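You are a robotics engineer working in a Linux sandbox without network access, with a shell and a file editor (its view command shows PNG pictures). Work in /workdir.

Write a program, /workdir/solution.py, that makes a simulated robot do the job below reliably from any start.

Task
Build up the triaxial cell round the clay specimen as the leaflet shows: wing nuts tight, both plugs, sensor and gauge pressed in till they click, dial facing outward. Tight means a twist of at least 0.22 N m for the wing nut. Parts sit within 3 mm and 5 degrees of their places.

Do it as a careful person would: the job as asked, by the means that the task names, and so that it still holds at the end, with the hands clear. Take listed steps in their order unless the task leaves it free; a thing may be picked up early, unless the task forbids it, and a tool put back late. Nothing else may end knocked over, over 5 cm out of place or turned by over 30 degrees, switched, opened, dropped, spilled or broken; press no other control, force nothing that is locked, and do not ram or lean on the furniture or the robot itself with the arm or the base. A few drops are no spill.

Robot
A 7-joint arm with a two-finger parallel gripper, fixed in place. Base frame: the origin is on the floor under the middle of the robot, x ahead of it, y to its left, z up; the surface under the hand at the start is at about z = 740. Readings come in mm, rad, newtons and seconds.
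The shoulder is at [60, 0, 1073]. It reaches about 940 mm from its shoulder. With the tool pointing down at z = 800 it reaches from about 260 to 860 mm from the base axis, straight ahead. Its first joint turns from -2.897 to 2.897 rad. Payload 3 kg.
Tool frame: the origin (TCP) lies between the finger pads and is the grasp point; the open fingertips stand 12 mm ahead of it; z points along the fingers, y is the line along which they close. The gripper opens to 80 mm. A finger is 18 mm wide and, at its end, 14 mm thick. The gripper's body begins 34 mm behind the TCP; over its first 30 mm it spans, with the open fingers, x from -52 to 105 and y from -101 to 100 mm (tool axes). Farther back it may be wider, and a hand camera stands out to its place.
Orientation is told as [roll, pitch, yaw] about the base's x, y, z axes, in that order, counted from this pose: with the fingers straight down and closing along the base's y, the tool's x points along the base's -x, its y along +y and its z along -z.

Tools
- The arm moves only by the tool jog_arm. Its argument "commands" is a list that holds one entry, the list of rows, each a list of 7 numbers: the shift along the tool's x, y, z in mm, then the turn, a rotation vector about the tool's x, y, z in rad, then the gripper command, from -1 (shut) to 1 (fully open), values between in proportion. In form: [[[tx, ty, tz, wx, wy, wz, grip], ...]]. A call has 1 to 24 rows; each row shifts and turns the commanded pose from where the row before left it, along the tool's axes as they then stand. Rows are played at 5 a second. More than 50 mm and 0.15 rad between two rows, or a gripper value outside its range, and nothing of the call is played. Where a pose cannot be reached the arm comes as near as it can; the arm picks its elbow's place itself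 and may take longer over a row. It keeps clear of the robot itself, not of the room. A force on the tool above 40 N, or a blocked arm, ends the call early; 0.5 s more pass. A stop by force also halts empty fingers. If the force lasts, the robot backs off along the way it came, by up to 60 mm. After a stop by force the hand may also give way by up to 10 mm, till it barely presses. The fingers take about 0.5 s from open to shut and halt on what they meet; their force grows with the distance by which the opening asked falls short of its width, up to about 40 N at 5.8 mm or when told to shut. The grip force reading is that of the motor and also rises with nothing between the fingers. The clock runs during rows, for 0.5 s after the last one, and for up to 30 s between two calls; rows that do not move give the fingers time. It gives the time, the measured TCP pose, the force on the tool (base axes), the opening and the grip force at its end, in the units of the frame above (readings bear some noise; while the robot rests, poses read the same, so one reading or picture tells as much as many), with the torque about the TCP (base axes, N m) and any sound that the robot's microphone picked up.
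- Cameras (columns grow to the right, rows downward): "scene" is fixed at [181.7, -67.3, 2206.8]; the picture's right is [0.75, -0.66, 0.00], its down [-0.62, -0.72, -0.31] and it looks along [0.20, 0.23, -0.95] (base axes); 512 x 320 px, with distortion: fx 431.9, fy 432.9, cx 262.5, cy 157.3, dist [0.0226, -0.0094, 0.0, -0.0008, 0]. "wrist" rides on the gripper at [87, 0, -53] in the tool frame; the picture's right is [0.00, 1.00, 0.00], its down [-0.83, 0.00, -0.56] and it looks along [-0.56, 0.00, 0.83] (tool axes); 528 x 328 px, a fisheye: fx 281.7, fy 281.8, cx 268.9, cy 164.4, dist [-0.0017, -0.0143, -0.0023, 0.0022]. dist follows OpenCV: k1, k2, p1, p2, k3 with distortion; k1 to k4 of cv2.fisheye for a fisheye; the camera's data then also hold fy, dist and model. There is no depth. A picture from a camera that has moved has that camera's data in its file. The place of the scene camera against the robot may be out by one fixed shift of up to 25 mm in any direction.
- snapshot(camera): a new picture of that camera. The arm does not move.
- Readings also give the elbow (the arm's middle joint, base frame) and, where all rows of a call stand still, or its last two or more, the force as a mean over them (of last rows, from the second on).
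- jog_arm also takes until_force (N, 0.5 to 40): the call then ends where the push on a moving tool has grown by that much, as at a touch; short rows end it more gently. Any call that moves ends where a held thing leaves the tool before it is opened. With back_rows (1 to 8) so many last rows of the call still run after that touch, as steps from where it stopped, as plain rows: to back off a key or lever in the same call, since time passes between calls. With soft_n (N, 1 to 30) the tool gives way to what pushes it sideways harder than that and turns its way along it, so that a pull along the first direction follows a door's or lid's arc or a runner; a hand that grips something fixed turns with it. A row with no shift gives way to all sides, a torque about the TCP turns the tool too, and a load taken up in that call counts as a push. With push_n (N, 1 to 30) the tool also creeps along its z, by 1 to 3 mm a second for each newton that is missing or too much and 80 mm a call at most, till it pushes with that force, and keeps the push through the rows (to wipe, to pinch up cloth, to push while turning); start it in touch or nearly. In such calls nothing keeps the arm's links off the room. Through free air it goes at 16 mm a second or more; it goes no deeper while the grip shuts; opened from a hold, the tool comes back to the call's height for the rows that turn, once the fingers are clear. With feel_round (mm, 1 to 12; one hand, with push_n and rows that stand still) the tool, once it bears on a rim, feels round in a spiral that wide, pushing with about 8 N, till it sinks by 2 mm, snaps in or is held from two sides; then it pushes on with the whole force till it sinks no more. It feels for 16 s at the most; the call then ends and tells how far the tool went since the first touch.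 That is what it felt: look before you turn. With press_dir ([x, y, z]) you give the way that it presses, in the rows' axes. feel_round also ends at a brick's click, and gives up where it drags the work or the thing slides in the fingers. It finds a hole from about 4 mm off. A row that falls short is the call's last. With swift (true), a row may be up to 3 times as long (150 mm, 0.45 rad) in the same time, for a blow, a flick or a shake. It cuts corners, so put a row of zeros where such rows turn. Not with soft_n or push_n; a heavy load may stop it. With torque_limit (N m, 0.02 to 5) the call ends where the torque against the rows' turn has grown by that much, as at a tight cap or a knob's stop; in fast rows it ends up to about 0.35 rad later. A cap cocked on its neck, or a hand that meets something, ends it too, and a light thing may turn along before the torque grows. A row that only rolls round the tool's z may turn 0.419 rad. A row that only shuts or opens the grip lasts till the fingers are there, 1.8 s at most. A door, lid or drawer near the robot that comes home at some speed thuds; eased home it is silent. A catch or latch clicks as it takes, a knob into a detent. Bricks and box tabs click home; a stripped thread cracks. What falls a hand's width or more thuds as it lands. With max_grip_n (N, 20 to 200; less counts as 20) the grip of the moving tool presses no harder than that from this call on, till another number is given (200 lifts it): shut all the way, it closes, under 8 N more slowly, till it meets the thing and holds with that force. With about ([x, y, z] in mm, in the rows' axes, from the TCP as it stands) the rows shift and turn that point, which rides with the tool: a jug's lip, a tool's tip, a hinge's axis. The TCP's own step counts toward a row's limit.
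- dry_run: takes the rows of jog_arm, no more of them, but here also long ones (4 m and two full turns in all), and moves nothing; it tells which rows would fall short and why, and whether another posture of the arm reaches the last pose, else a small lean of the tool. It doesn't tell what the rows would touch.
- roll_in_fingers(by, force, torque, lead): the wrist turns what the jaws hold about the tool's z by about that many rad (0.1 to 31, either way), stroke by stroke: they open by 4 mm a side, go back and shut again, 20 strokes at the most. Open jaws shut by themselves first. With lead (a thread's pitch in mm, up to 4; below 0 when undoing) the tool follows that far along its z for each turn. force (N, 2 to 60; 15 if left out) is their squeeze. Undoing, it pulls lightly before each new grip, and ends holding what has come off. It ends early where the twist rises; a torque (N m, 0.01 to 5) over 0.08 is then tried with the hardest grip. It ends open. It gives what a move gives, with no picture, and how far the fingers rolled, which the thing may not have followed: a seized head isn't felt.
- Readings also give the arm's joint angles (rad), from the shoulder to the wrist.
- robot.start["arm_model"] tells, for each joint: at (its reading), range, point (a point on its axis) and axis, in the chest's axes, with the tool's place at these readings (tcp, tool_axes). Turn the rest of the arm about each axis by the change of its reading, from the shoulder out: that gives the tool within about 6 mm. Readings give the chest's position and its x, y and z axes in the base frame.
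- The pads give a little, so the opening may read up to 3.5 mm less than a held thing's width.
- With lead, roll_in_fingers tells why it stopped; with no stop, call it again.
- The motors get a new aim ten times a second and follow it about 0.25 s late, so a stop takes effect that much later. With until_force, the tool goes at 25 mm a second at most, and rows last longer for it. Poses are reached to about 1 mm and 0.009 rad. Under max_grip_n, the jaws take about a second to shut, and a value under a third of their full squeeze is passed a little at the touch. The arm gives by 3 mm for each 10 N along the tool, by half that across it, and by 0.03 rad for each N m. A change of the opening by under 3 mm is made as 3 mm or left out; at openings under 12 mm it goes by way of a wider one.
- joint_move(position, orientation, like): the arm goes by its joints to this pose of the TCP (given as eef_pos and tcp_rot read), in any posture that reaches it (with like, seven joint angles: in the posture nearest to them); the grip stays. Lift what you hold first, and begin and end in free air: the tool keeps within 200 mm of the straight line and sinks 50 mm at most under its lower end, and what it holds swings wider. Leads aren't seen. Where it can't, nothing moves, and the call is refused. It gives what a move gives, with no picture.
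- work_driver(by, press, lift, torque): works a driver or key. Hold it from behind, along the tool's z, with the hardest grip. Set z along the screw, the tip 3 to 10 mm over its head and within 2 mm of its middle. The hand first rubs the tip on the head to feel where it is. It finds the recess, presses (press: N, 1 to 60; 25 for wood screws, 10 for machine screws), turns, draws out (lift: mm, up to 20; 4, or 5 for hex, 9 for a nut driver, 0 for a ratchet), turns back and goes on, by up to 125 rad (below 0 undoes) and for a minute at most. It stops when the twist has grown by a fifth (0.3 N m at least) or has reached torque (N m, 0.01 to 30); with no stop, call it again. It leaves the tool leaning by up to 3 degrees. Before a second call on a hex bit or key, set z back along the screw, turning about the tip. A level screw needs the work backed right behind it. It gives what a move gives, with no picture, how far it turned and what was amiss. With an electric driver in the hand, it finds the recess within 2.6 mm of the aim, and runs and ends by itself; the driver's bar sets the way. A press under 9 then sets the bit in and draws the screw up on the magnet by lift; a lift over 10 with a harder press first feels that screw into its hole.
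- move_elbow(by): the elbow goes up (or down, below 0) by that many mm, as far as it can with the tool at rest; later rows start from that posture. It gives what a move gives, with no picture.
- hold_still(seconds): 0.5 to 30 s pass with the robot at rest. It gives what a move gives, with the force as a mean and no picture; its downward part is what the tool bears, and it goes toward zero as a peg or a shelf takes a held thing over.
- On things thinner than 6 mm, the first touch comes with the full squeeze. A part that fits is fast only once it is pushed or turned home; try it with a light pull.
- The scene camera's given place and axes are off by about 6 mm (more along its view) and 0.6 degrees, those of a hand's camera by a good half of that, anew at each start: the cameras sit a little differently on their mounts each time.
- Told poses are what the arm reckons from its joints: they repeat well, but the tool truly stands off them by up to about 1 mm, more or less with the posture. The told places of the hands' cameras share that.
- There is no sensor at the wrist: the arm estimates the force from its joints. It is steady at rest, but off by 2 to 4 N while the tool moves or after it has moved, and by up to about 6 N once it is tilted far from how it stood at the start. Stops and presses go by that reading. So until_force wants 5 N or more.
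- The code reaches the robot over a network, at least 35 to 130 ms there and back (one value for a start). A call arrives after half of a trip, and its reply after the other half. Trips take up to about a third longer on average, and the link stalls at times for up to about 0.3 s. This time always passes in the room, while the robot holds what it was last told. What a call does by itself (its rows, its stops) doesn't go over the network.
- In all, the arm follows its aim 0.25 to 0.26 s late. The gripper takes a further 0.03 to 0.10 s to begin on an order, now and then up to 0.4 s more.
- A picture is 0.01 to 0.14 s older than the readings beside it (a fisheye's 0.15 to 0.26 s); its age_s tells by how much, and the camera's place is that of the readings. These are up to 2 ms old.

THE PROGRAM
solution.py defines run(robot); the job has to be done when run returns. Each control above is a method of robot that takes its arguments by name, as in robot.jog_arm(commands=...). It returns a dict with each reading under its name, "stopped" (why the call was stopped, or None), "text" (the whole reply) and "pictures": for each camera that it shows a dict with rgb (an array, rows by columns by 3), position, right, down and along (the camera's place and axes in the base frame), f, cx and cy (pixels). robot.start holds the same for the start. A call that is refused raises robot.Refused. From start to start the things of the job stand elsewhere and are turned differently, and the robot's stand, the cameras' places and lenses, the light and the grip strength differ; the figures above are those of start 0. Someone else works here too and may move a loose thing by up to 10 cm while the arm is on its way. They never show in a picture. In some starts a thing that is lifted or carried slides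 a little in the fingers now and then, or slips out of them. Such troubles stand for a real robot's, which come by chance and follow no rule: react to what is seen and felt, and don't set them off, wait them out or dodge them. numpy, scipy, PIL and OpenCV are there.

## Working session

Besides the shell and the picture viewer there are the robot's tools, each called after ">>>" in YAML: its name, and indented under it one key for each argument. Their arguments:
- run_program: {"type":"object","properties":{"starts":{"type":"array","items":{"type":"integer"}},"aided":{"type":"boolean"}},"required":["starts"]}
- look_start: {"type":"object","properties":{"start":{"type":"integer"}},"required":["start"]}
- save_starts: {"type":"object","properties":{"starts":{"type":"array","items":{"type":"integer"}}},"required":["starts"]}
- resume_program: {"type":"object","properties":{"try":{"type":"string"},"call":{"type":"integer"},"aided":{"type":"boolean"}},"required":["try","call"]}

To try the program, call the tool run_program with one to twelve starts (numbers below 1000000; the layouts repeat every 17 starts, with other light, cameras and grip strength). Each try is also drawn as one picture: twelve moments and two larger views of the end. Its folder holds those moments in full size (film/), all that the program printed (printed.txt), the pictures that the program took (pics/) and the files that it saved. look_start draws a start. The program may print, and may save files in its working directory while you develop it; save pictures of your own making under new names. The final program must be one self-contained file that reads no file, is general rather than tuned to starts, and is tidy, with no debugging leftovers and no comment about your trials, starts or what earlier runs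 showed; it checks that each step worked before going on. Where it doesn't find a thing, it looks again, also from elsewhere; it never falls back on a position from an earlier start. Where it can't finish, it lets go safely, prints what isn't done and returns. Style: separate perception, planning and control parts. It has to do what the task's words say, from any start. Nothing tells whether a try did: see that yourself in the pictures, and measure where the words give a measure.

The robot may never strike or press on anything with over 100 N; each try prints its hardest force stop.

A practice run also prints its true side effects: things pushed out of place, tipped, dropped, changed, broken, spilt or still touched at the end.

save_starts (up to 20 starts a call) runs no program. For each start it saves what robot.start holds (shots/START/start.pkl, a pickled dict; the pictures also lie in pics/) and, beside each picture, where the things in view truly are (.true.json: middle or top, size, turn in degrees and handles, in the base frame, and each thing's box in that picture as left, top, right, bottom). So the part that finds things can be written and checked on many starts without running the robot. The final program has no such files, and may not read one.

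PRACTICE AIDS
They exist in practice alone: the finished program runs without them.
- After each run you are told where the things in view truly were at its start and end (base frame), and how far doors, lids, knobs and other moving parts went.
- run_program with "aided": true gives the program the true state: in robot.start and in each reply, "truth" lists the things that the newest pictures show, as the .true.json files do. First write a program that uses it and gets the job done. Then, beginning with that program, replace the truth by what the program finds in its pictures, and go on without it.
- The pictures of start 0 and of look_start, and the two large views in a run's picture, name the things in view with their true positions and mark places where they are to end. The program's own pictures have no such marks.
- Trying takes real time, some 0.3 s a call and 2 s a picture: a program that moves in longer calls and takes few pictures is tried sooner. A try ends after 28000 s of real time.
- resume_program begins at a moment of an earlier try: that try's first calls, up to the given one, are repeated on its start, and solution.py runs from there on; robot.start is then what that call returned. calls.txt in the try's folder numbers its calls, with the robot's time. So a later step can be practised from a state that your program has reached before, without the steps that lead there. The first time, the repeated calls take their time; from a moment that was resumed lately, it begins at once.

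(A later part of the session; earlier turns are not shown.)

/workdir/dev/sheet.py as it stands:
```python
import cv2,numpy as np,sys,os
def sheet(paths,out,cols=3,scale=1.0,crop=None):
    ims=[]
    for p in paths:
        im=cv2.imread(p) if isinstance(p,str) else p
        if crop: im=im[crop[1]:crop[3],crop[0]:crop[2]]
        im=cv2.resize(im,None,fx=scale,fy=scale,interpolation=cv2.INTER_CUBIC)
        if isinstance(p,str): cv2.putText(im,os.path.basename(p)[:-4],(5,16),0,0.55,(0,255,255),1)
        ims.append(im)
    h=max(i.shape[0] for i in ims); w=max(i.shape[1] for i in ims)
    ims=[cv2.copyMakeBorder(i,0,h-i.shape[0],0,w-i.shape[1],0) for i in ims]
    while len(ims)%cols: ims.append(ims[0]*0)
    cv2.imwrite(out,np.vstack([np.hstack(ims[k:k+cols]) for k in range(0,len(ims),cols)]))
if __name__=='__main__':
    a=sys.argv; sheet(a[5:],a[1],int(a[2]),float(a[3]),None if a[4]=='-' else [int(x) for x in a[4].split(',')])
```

```bash
cd /workdir; wc -l src/* dev/hook.py dev/lib.py
```

```text
    13 src/s00_header.py
   338 src/s10_geometry.py
   144 src/s20_parts.py
    45 src/s25_hand.py
   146 src/s30_picture.py
   215 src/s32_fit.py
   189 src/s34_search.py
   123 src/s36_bench.py
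   155 src/s40_arm.py
    63 src/s42_route.py
   133 src/s50_holds.py
   186 src/s52_plan.py
   109 src/s60_control.py
   120 src/s62_scout.py
   135 src/s64_fitter.py
    35 src/s66_job.py
    67 dev/hook.py
    63 dev/lib.py
  2279 total
```

```bash
cd /workdir; cat src/s00_header.py src/s10_geometry.py src/s20_parts.py src/s25_hand.py
```

```text
"""Builds up a triaxial cell round a clay specimen, as its leaflet shows."""

import contextlib
import functools
import itertools
import math

import cv2
import numpy as np
from scipy.spatial import ConvexHull
from scipy.spatial.transform import Rotation


# ============================================================================
# Geometry: frames and simple solids (mm, rad)
# ============================================================================

X_AXIS, Y_AXIS, UP = np.eye(3)


def unit(v):
    v = np.asarray(v, float)
    return v / (np.linalg.norm(v, axis=-1, keepdims=True) + 1e-12)


def wrap(angle, period=2 * math.pi):
    return (angle + period / 2) % period - period / 2


def frame(place=(0, 0, 0), axes=None):
    T = np.eye(4)
    T[:3, 3] = place
    if axes is not None:
        T[:3, :3] = axes
    return T


def shift(x=0.0, y=0.0, z=0.0):
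    return frame((x, y, z))


def turn(vector):
    return frame(axes=cv2.Rodrigues(np.asarray(vector, float))[0])


def turn_x(angle):
    return turn((angle, 0, 0))


def turn_y(angle):
    return turn((0, angle, 0))


def turn_z(angle):
    return turn((0, 0, angle))


def inverse(T):
    return frame(-T[:3, :3].T @ T[:3, 3], T[:3, :3].T)


def apply(T, points):
    return np.asarray(points, float) @ T[:3, :3].T + T[:3, 3]


def turn_vector(R):
    return Rotation.from_matrix(R[:3, :3]).as_rotvec()


def angle_between(a, b):
    return math.acos(float(np.clip(unit(a) @ unit(b), -1, 1)))


def heading(vector):
    return math.atan2(vector[1], vector[0])


def nudged(T, twist):
    """T shifted by twist[:3] and turned about its own origin by twist[3:], in base axes."""
    return frame(T[:3, 3] + twist[:3], turn(twist[3:])[:3, :3] @ T[:3, :3])


def raised(T, height):
    return shift(z=height) @ T


def between(A, B, share):
    """The pose that lies this share of the straight way from A to B."""
    rotation = turn_vector(A[:3, :3].T @ B[:3, :3])
    axes = Rotation.from_matrix(A[:3, :3]) * Rotation.from_rotvec(share * rotation)
    return frame(A[:3, 3] + share * (B[:3, 3] - A[:3, 3]), axes.as_matrix())


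def gap(A, B):
    """Distance and angle between two poses."""
    return (float(np.linalg.norm(A[:3, 3] - B[:3, 3])),
            float(np.linalg.norm(turn_vector(A[:3, :3].T @ B[:3, :3]))))


def circle(count):
    angles = (np.arange(count) + 0.5) * 2 * math.pi / count
    return np.c_[np.cos(angles), np.sin(angles), np.zeros(count)]


def disk(radius):
    size = int(radius + 0.5)
    return (np.hypot(*np.mgrid[-size:size + 1, -size:size + 1]) <= radius + 0.3).astype(np.uint8)


def midpoints(a, b, spacing):
    count = max(1, round(np.linalg.norm(np.subtract(b, a)) / spacing))
    return np.add(a, np.outer((np.arange(count) + 0.5) / count, np.subtract(b, a)))


def slab_span(offset, slope, low, high):
    """Range of t in which low <= offset + t * slope <= high."""
    slope = np.where(np.abs(slope) < 1e-9, 1e-9, slope)
    first, second = (low - offset) / slope, (high - offset) / slope
    return np.minimum(first, second), np.maximum(first, second)


def round_span(origins, rays, radius):
    """Range of t in which |origin + t * ray| <= radius."""
    a = (rays * rays).sum(-1) + 1e-12
    b = (origins * rays).sum(-1)
    disc = b * b - a * ((origins * origins).sum(-1) - radius ** 2)
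    root = np.sqrt(np.maximum(disc, 0))
    return np.where(disc > 0, (-b - root) / a, np.inf), (-b + root) / a


class Rod:
    """A solid cylinder along the z of its frame."""

    def __init__(self, radius, low, high, at=None, paint=None):
        self.radius, self.low, self.high, self.paint = radius, low, high, paint
        self.at = np.eye(4) if at is None else at
        self.into = inverse(self.at)

    def distance(self, points):
        p = apply(self.into, points)
        side = np.hypot(p[..., 0], p[..., 1]) - self.radius
        ends = np.maximum(self.low - p[..., 2], p[..., 2] - self.high)
        return np.hypot(np.maximum(side, 0), np.maximum(ends, 0)) + np.minimum(np.maximum(side, ends), 0)

    def span(self, origins, rays, inset):
        o, d = apply(self.into, origins), rays @ self.at[:3, :3]
        near, far = round_span(o[..., :2], d[..., :2], self.radius - inset)
        enter, leave = slab_span(o[..., 2], d[..., 2], self.low + inset, self.high - inset)
        return np.maximum(near, enter), np.minimum(far, leave)

    def skin(self, spacing):
        levels = np.linspace(self.low, self.high, 2 + int((self.high - self.low) / spacing))
        rings = [(self.radius, z) for z in levels]
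        rings += [(r, z) for r in np.arange(self.radius - spacing, 0, -spacing) for z in (self.low, self.high)]
        return apply(self.at, np.vstack([r * circle(6 + int(6.3 * r / spacing)) + z * UP for r, z in rings]))


class Prism:
    """A convex polygon (counter-clockwise) drawn out along the z of its frame."""

    def __init__(self, corners, low, high, at=None, paint=None):
        self.corners = np.c_[np.asarray(corners, float), np.zeros(len(corners))]
        self.low, self.high, self.paint = low, high, paint
        self.at = np.eye(4) if at is None else at
        self.into = inverse(self.at)
        self.sides = unit(np.cross(np.roll(self.corners, -1, 0) - self.corners, UP))
        self.normals = np.vstack([self.sides, UP, -UP])
        self.offsets = np.r_[(self.sides * self.corners).sum(1), high, -low]

    def distance(self, points):
        return (apply(self.into, points) @ self.normals.T - self.offsets).max(-1)

    def span(self, origins, rays, inset):
        room = self.offsets - inset - apply(self.into, origins) @ self.normals.T
        slope = rays @ self.at[:3, :3] @ self.normals.T
        t = room / np.where(np.abs(slope) < 1e-9, 1e-9, slope)
        return np.where(slope < -1e-9, t, -np.inf).max(-1), np.where(slope >= -1e-9, t, np.inf).min(-1)

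    def skin(self, spacing):
        rim = np.vstack([self.corners] + [midpoints(a, b, spacing) for a, b
                                          in zip(self.corners, np.roll(self.corners, -1, 0))])
        levels = np.linspace(self.low, self.high, 2 + int((self.high - self.low) / spacing))
        low, high = self.corners.min(0), self.corners.max(0)
        grid = np.mgrid[low[0]:high[0]:spacing, low[1]:high[1]:spacing, 0:1].reshape(3, -1).T
        lid = grid[(grid @ self.sides.T <= self.offsets[:-2]).all(1)]
        return apply(self.at, np.vstack([lid + self.low * UP, lid + self.high * UP] + [rim + z * UP for z in levels]))

    def creases(self, spacing):
        rows = []
        for k, (a, b) in enumerate(zip(self.corners, np.roll(self.corners, -1, 0))):
            for z, cap in ((self.low, -UP), (self.high, UP)):
                rows += [(p + z * UP, unit(b - a), self.sides[k], cap, RIDGE) for p in midpoints(a, b, spacing)]
            kind = RIDGE if self.sides[k] @ self.sides[k - 1] < 0.7 else SMOOTH
            rows += [(p, UP, self.sides[k], self.sides[k - 1], kind)
                     for p in midpoints(a + self.low * UP, a + self.high * UP, spacing)]
        return rows

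    def spots(self, spacing):
        """Points on the faces, away from their edges, with the faces' normals."""
        low, high = self.corners.min(0), self.corners.max(0)
        grid = np.mgrid[low[0]:high[0]:spacing, low[1]:high[1]:spacing, 0:1].reshape(3, -1).T
        lid = grid[(grid @ self.sides.T <= self.offsets[:-2] - 1.5).all(1)]
        return [(p + z * UP, normal) for p in lid for z, normal in ((self.low, -UP), (self.high, UP))]

    def solids(self):
        return [self]

    def horizon(self, eye, spacing):
        return []


def block(x, y, z, at=None, paint=None):
    """A box from three (low, high) pairs."""
    return Prism([(x[0], y[0]), (x[1], y[0]), (x[1], y[1]), (x[0], y[1])], z[0], z[1], at, paint)


RIDGE, GROOVE, SMOOTH = range(3)


class Turned:
    """A body of revolution from its (radius, z) profile, with the material on the left."""

    def __init__(self, profile, at=None, paint=None, solid=True):
        self.profile, self.paint, self.solid = np.asarray(profile, float), paint, solid
        self.at = np.eye(4) if at is None else at
        steps = unit(np.diff(self.profile, axis=0))
        self.normals = np.c_[steps[:, 1], -steps[:, 0]]

    def creases(self, spacing):
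        rows = []
        for (radius, z), before, after in zip(self.profile[1:-1], self.normals[:-1], self.normals[1:]):
            kind = RIDGE if before[0] * after[1] - before[1] * after[0] >= 0 else GROOVE
            for out in circle(max(12, round(2 * math.pi * radius / spacing))):
                rows.append((radius * out + z * UP, np.cross(UP, out), before[0] * out + before[1] * UP,
                             after[0] * out + after[1] * UP, kind))
        return rows

    def spots(self, spacing):
        return [(radius * out + z * UP, normal[0] * out + normal[1] * UP)
                for a, b, normal in zip(self.profile, self.profile[1:], self.normals) if np.linalg.norm(b - a) > 3
                for radius, z in midpoints(a, b, spacing) for out in circle(2 + int(6.3 * radius / spacing))]

    def barrels(self):
        return [(a[0], a[1], b[1]) for a, b in zip(self.profile, self.profile[1:]) if a[0] == b[0] and b[1] > a[1]]

    def solids(self):
        return [Rod(r, low, high, self.at, self.paint) for r, low, high in self.barrels()] if self.solid else []

    def horizon(self, eye, spacing):
        """The lines along which the sight grazes the barrels: (points, direction) in this body's frame."""
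        lines, away = [], max(math.hypot(eye[0], eye[1]), 1e-6)
        for radius, low, high in self.barrels():
            if away > radius and high - low > 2.5:
                for side in (-1, 1):
                    angle = heading(eye) + side * math.acos(radius / away)
                    foot = radius * np.array([math.cos(angle), math.sin(angle), 0])
                    points = midpoints(foot + low * UP, foot + high * UP, spacing)
                    lines.append((points, np.tile(UP, (len(points), 1))))
        return lines


class Ball:
    """A sphere round the origin of its frame."""

    def __init__(self, radius, paint=None):
        self.radius, self.paint, self.at = radius, paint, np.eye(4)

    def distance(self, points):
        return np.linalg.norm(points, axis=-1) - self.radius

    def span(self, origins, rays, inset):
        return round_span(origins, rays, self.radius - inset)

    def skin(self, spacing):
        return np.vstack([self.radius * (math.cos(a) * circle(16) + math.sin(a) * UP) for a in np.linspace(-1.5, 1.5, 9)])

    def creases(self, spacing):
        return []

    def spots(self, spacing):
        return [(point, unit(point)) for point in self.skin(spacing) if point[2] > 0.75 * self.radius]

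    def solids(self):
        return [self]

    def horizon(self, eye, spacing):
        """A polished ball vanishes where it mirrors the bench. What shows is the line where it mirrors the horizon."""
        normals = unit(unit(eye) + circle(24))
        return [(self.radius * normals, unit(np.roll(normals, -1, 0) - np.roll(normals, 1, 0)))]


class Mark(Turned):
    """A circle on a face that looks along z: a hole's rim or a painted spot."""

    def __init__(self, radius, z, at=None, paint=None):
        super().__init__([(radius + 0.01, z), (radius, z), (0, z)], at, paint, solid=False)
        self.bulk = Rod(radius + 1, z - 0.5, z + 0.5, at)


class Shape:
    """A rigid thing made of pieces. It tells which edges show from a place and how far points are from it."""

    def __init__(self, pieces, spacing=2.0, hull=None):
        self.pieces, self.spacing = pieces, spacing
        self.solids = [solid for piece in pieces for solid in piece.solids()]
        self.hull = hull or self.solids
        marks = [piece for piece in pieces if isinstance(piece, Mark)]
        rows = [(apply(piece.at, p), *(np.array([t, a, b]) @ piece.at[:3, :3].T), kind)
                for piece in pieces for p, t, a, b, kind in piece.creases(spacing)]
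        self.creases = [np.array(column) for column in zip(*rows)]
        rows = [(apply(piece.at, p), piece.at[:3, :3] @ normal, piece.paint)
                for piece in pieces if piece.paint for p, normal in piece.spots(1.5 * spacing)
                if not any(mark is not piece and mark.bulk.distance(apply(piece.at, p)) < 0 for mark in marks)]
        self.spots = [np.array(column) for column in zip(*rows)]
        self.skin = np.vstack([solid.skin(min(3.0, 1.3 * spacing)) for solid in self.hull])
        self.lumps = [solid.skin(2 * spacing) for solid in self.hull]
        self.middle = (self.skin.min(0) + self.skin.max(0)) / 2
        self.size = float(np.linalg.norm(self.skin - self.middle, axis=1).max())

    def distance(self, points):
        return np.min([solid.distance(points) for solid in self.hull], axis=0)

    def hides(self, points, eye, inset=0.35):
        hidden = np.zeros(len(points), bool)
        for solid in self.solids:
            enter, leave = solid.span(points, eye - points, inset)
            hidden |= (enter < leave) & (leave > 0) & (enter < 1)
        return hidden

    def outline(self, eye):
        """Points on the edges that show from the eye, and the edges' directions, in the shape's frame."""
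        points, tangents = [], []
        if self.creases:
            p, t, first, second, kind = self.creases
            facing = (((eye - p) * first).sum(1) > 0).astype(int) + (((eye - p) * second).sum(1) > 0)
            shows = np.choose(kind, [facing > 0, facing == 2, facing == 1])
            points.append(p[shows])
            tangents.append(t[shows])
        for piece in self.pieces:
            for p, t in piece.horizon(apply(inverse(piece.at), eye), self.spacing):
                points.append(apply(piece.at, p))
                tangents.append(t @ piece.at[:3, :3].T)
        points, tangents = np.vstack(points), np.vstack(tangents)
        shows = ~self.hides(points, eye)
        return points[shows], tangents[shows]

    def coat(self, eye):
        """Painted points that face the eye, and their paints."""
        points, normals, paints = self.spots
        shows = ((unit(eye - points) * normals).sum(1) > 0.45) & ~self.hides(points, eye)
        return points[shows], paints[shows]
# ============================================================================
# The kit: shapes and sizes. A part's z is up when it is fitted, and 0 is its foot.
# ============================================================================

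TABLE_Z = 740.0
PLATE_TOP, BOSS_TOP, PEDESTAL_TOP, ROD_TOP, PORT_TOP = 22.0, 34.0, 50.0, 193.0, 38.0
ROD_PLACES = [(x * 53.03, y * 53.03) for x, y in ((1, 1), (-1, -1), (-1, 1), (1, -1))]
PORT_PLACES = {"red plug": (55.0, -116.0), "gauge": (0.0, -116.0), "sensor": (-55.0, -116.0)}
HEAD_UNDER, HEAD_TOP, BUSH_TOP, VENT_PLACE = 6.0, 18.0, 46.0, (0.0, -37.0)
RING_THICK, DISC_THICK, WALL_HEIGHT = 5.0, 7.0, 145.0
RACK_TOP, RAIL_TOP = 24.0, 17.0
RACK_HOLES = [(-105.0, 6.4), (-55.0, 3.5), (-5.0, 4.5), (55.0, 4.5), (115.0, 4.5)]
ON_ITS_BACK = turn_x(math.pi / 2)
ACROSS = frame(axes=np.array([[0.0, 0.0, 1.0], [1.0, 0.0, 0.0], [0.0, 1.0, 0.0]]))


def drum(radius, low, high, paint, at=None):
    return Turned([(0, low), (radius, low), (radius, high), (0, high)], at, paint)


def knob(radius, low, high, bevel, paint, at=None):
    return Turned([(0, low), (radius, low), (radius, high - bevel), (radius - bevel, high), (0, high)], at, paint)


def tube(inner, outer, height, paint):
    return Turned([(inner, 0), (outer, 0), (outer, height), (inner, height), (inner, 0), (outer, 0)], None, paint, False)


class Pipe(Rod):
    """The bulk of a tube, for keeping clear of it."""

    def __init__(self, inner, outer, height):
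        super().__init__(outer, 0, height)
        self.inner = inner

    def distance(self, points):
        return np.maximum(super().distance(points), self.inner - np.hypot(points[..., 0], points[..., 1]))

    def skin(self, spacing):
        levels = np.linspace(0, self.high, 2 + int(self.high / 12))
        radii = np.linspace(self.inner, self.radius, 2 + int((self.radius - self.inner) / spacing))
        return np.vstack([r * circle(int(6.3 * r / spacing)) + z * UP for r in radii for z in levels])


def base_shape():
    pieces = [Turned([(88, 0), (88, PLATE_TOP - 2), (86, PLATE_TOP), (45, PLATE_TOP), (45, BOSS_TOP - 3), (42, BOSS_TOP),
                      (19, BOSS_TOP), (19, PEDESTAL_TOP - 1), (18, PEDESTAL_TOP), (0, PEDESTAL_TOP)], paint="grey"),
              block((-77.2, 77.2), (-140, -92.5), (0, 22.5), paint="grey")]
    pieces += [Turned([(3.9, PLATE_TOP), (3.9, ROD_TOP - 0.5), (0, ROD_TOP - 0.5)], shift(*place))
               for place in ROD_PLACES]
    for place, paint in zip(PORT_PLACES.values(), ("red", "black", "blue")):
        at = shift(*place)
        pieces += [Turned([(8.9, 22.5), (8.9, PORT_TOP - 0.3), (0, PORT_TOP - 0.3)], at, "brass"),
                   Mark(3.8, PORT_TOP - 0.3, at), Mark(15.85, 22.5, at, paint)]
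    steps = [Rod(86, 0, PLATE_TOP), Rod(42, 0, BOSS_TOP), Rod(18, 0, PEDESTAL_TOP)]
    return Shape(pieces, 3.0, hull=steps + [solid for piece in pieces for solid in piece.solids()])


def head_shape():
    corners = [(x * 54 + 11.8 * math.cos(a), y * 54 + 11.8 * math.sin(a))
               for k, (x, y) in enumerate(((1, 1), (-1, 1), (-1, -1), (1, -1)))
               for a in np.linspace(0, math.pi / 2, 6) + k * math.pi / 2]
    plate = Prism(corners, HEAD_UNDER, HEAD_TOP, paint="blue")
    bush = Turned([(17, HEAD_TOP), (16, HEAD_TOP), (16, BUSH_TOP), (0, BUSH_TOP)], paint="brass")
    holes = [Mark(4.3, HEAD_TOP, shift(*place)) for place in ROD_PLACES]
    holes += [Mark(5.8, BUSH_TOP), Mark(2.95, HEAD_TOP, shift(*VENT_PLACE))]
    return Shape([plate, bush] + holes, 2.5, hull=[plate, Rod(46, 0, HEAD_UNDER)] + bush.solids())


def nut_shape():
    wing = [(8, 1.8), (9.9, 1.8), (22.8, 12.4), (22.5, 21.2), (19.8, 23.8), (12.9, 22.9), (8.1, 12)]
    wings = [Prism(wing, -2.1, 2.1, turn_z(a) @ ON_ITS_BACK, "grey") for a in (0, math.pi)]
    return Shape([drum(9.5, 0, 12, "grey"), Mark(4.5, 12), Mark(4.5, 0, turn_x(math.pi))] + wings, 1.5)


def hexagon(radius, low, high, paint):
    return Prism([(radius * math.cos(k * math.pi / 3), radius * math.sin(k * math.pi / 3)) for k in range(6)],
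                 low, high, paint=paint)


def gauge_shape():
    """The dial looks along -y."""
    case = Turned([(0, -11), (23, -11), (24.9, -9), (24.9, 9), (23, 11), (0, 11)], shift(z=53.6) @ ON_ITS_BACK, "black")
    stem, neck = drum(3.75, 0, 11, "brass"), hexagon(7.6, 11, 30, "brass")
    return Shape([stem, neck, case, Mark(21, 11, case.at, "white")], 1.5, hull=stem.solids() + [neck, Rod(25, -11, 11, case.at)])


def rack_shape():
    return Shape([block((-134.9, 134.9), (-25.9, 25.9), (0, RACK_TOP), paint="wood")]
                 + [Mark(radius, RACK_TOP, shift(x)) for x, radius in RACK_HOLES], 2.5)


def tray_shape():
    rails = [block((x - 3.9, x + 3.9), (-60, 60), (7.6, RAIL_TOP), paint="wood") for x in (25, 85)]
    return Shape([block((-119.9, 119.9), (-61.9, 61.9), (0, 7.6), paint="wood")] + rails, 3.0)


def leaflet_shape():
    """A card that stands like a tent and faces -y; the origin is the middle of its front foot."""
    sheet = block((-210, 210), (0, 297), (-2, 0), shift(z=3.6) @ turn_x(math.radians(60.3)), "white")
    return Shape([sheet], 6.0, hull=[Prism([(0, 0), (300, 0), (148, 263), (-1, 4)], -210, 210, ACROSS)])


SHAPES = {
    "base": base_shape(),
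    "ring": Shape([tube(46.1, 56.9, RING_THICK, "red")], 3.0, hull=[Pipe(46, 57, RING_THICK)]),
    "disc": Shape([drum(19, 0, DISC_THICK, "white")]),
    "specimen": Shape([drum(18.9, 0, 75.8, "wood")]),
    "cap": Shape([drum(18.9, 0, 20, "brass"), Mark(6.9, 20)]),
    "ball": Shape([Ball(7.0, "steel")]),
    "wall": Shape([tube(46.9, 52, WALL_HEIGHT, "glass")], 3.0, hull=[Pipe(47, 52, WALL_HEIGHT)]),
    "head": head_shape(),
    "nut": nut_shape(),
    "ram": Shape([drum(5.6, 0, 61, None), knob(11, 61, 76, 1.6, "grey")], 1.5),
    "vent plug": Shape([drum(2.5, 0, 8, "brass"), knob(7.95, 8, 26, 1.5, "yellow")], 1.2),
    "red plug": Shape([drum(3.75, 0, 11, "brass"), knob(9.5, 11, 37, 2, "red")], 1.5),
    "sensor": Shape([drum(3.75, 0, 11, "brass"), drum(7, 11, 20, None), knob(10.9, 20, 63.5, 2, "blue")], 1.5),
    "gauge": gauge_shape(),
    "holder": Shape([drum(15.6, 0, 12, "black"), drum(8.9, 12, 16, "black"), Mark(4.4, 16)]),
    "rack": rack_shape(),
    "tray": tray_shape(),
    "leaflet": leaflet_shape(),
}


class Thing:
    """One thing on the bench, with the pose it is believed to have."""

    def __init__(self, kind, pose):
        self.kind, self.shape, self.pose = kind, SHAPES[kind], pose
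        self.merit, self.fitted, self.racked = 0.0, False, False

    @property
    def middle(self):
        return apply(self.pose, self.shape.middle)

    @property
    def upright(self):
        return self.pose[2, 2] > 0.9

    @property
    def leaning(self):
        """Whether it lies propped on something or rolled onto one side."""
        return self.kind in ("nut", "gauge") and not self.upright and abs(self.pose[2, 1]) < 0.997
# ============================================================================
# The hand: its poses and its bulk, in the tool's frame
# ============================================================================

FINGERS_DOWN = frame(axes=np.diag([-1.0, 1.0, -1.0]))
TIP_AHEAD = 12.2
ALONGSIDE = frame(axes=np.array([[0.0, 1.0, 0.0], [0.0, 0.0, 1.0], [1.0, 0.0, 0.0]]))
FINGER_SOLIDS = [block((-9, 9), (0, 14.3), (-6.3, TIP_AHEAD)),
                 Prism([(7.5, -6), (17.5, -22), (25.5, -22), (14.5, -6)], -10.5, 10.5, ACROSS),
                 block((-10.5, 10.5), (17, 26), (-35, -22))]
FINGER_OUTLINE = [block((-9, 9), (0, 14.3), (-6.3, 9.4))] + FINGER_SOLIDS[1:]
HAND_SOLIDS = [Prism([(-34, -21), (-34, 21), (-95, 32), (-135, 32), (-135, -32), (-95, -32)], -104, 104, ALONGSIDE),
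               block((-53, -25), (-18, 18), (-97, -56)),
               Prism([(-61, 91), (-82, 107), (-118, 30), (-106, 30)], -15, 15, ALONGSIDE),
               Prism([(-50, 97), (-76, 114), (-97, 91), (-97, 70), (-63, 72)], -16, 16, ALONGSIDE),
               block((-37, 37), (-91, 0), (-162, -116)),
               Rod(46, -297, -116)]
WRIST_SOLIDS = [Rod(48, -125, 62, ON_ITS_BACK), block((-88, 0), (-46, 46), (-46, 54))]
FOREARM_SOLIDS = [block((-46, 46), (20, 120), (-260, 0)), Rod(68, -420, -200)]


def tool_pose(place, yaw, lean=0.0, roll=0.0):
    """Fingers down, the camera on the side away from the heading yaw; lean tips the fingers toward that heading."""
    return frame(place) @ turn_z(yaw) @ turn_x(roll) @ turn_y(-lean) @ FINGERS_DOWN


def pose_of(reading):
    return frame(reading["eef_pos"], Rotation.from_euler("xyz", reading["tcp_rot"]).as_matrix()) @ FINGERS_DOWN


def orientation_of(pose):
    return Rotation.from_matrix((pose @ FINGERS_DOWN)[:3, :3]).as_euler("xyz")


def cloud(solids, spacing):
    return np.vstack([solid.skin(spacing) for solid in solids])


def finger_points(opening):
    one = FINGER_POINTS + (0, opening / 2, 0)
    return np.vstack([one, one * (1, -1, 1)])


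FINGER_POINTS, HAND_POINTS = cloud(FINGER_SOLIDS, 4.5), cloud(HAND_SOLIDS, 12.0)
FOREARM_POINTS, WRIST_POINTS = cloud(FOREARM_SOLIDS, 28.0), cloud(WRIST_SOLIDS, 20.0)
```

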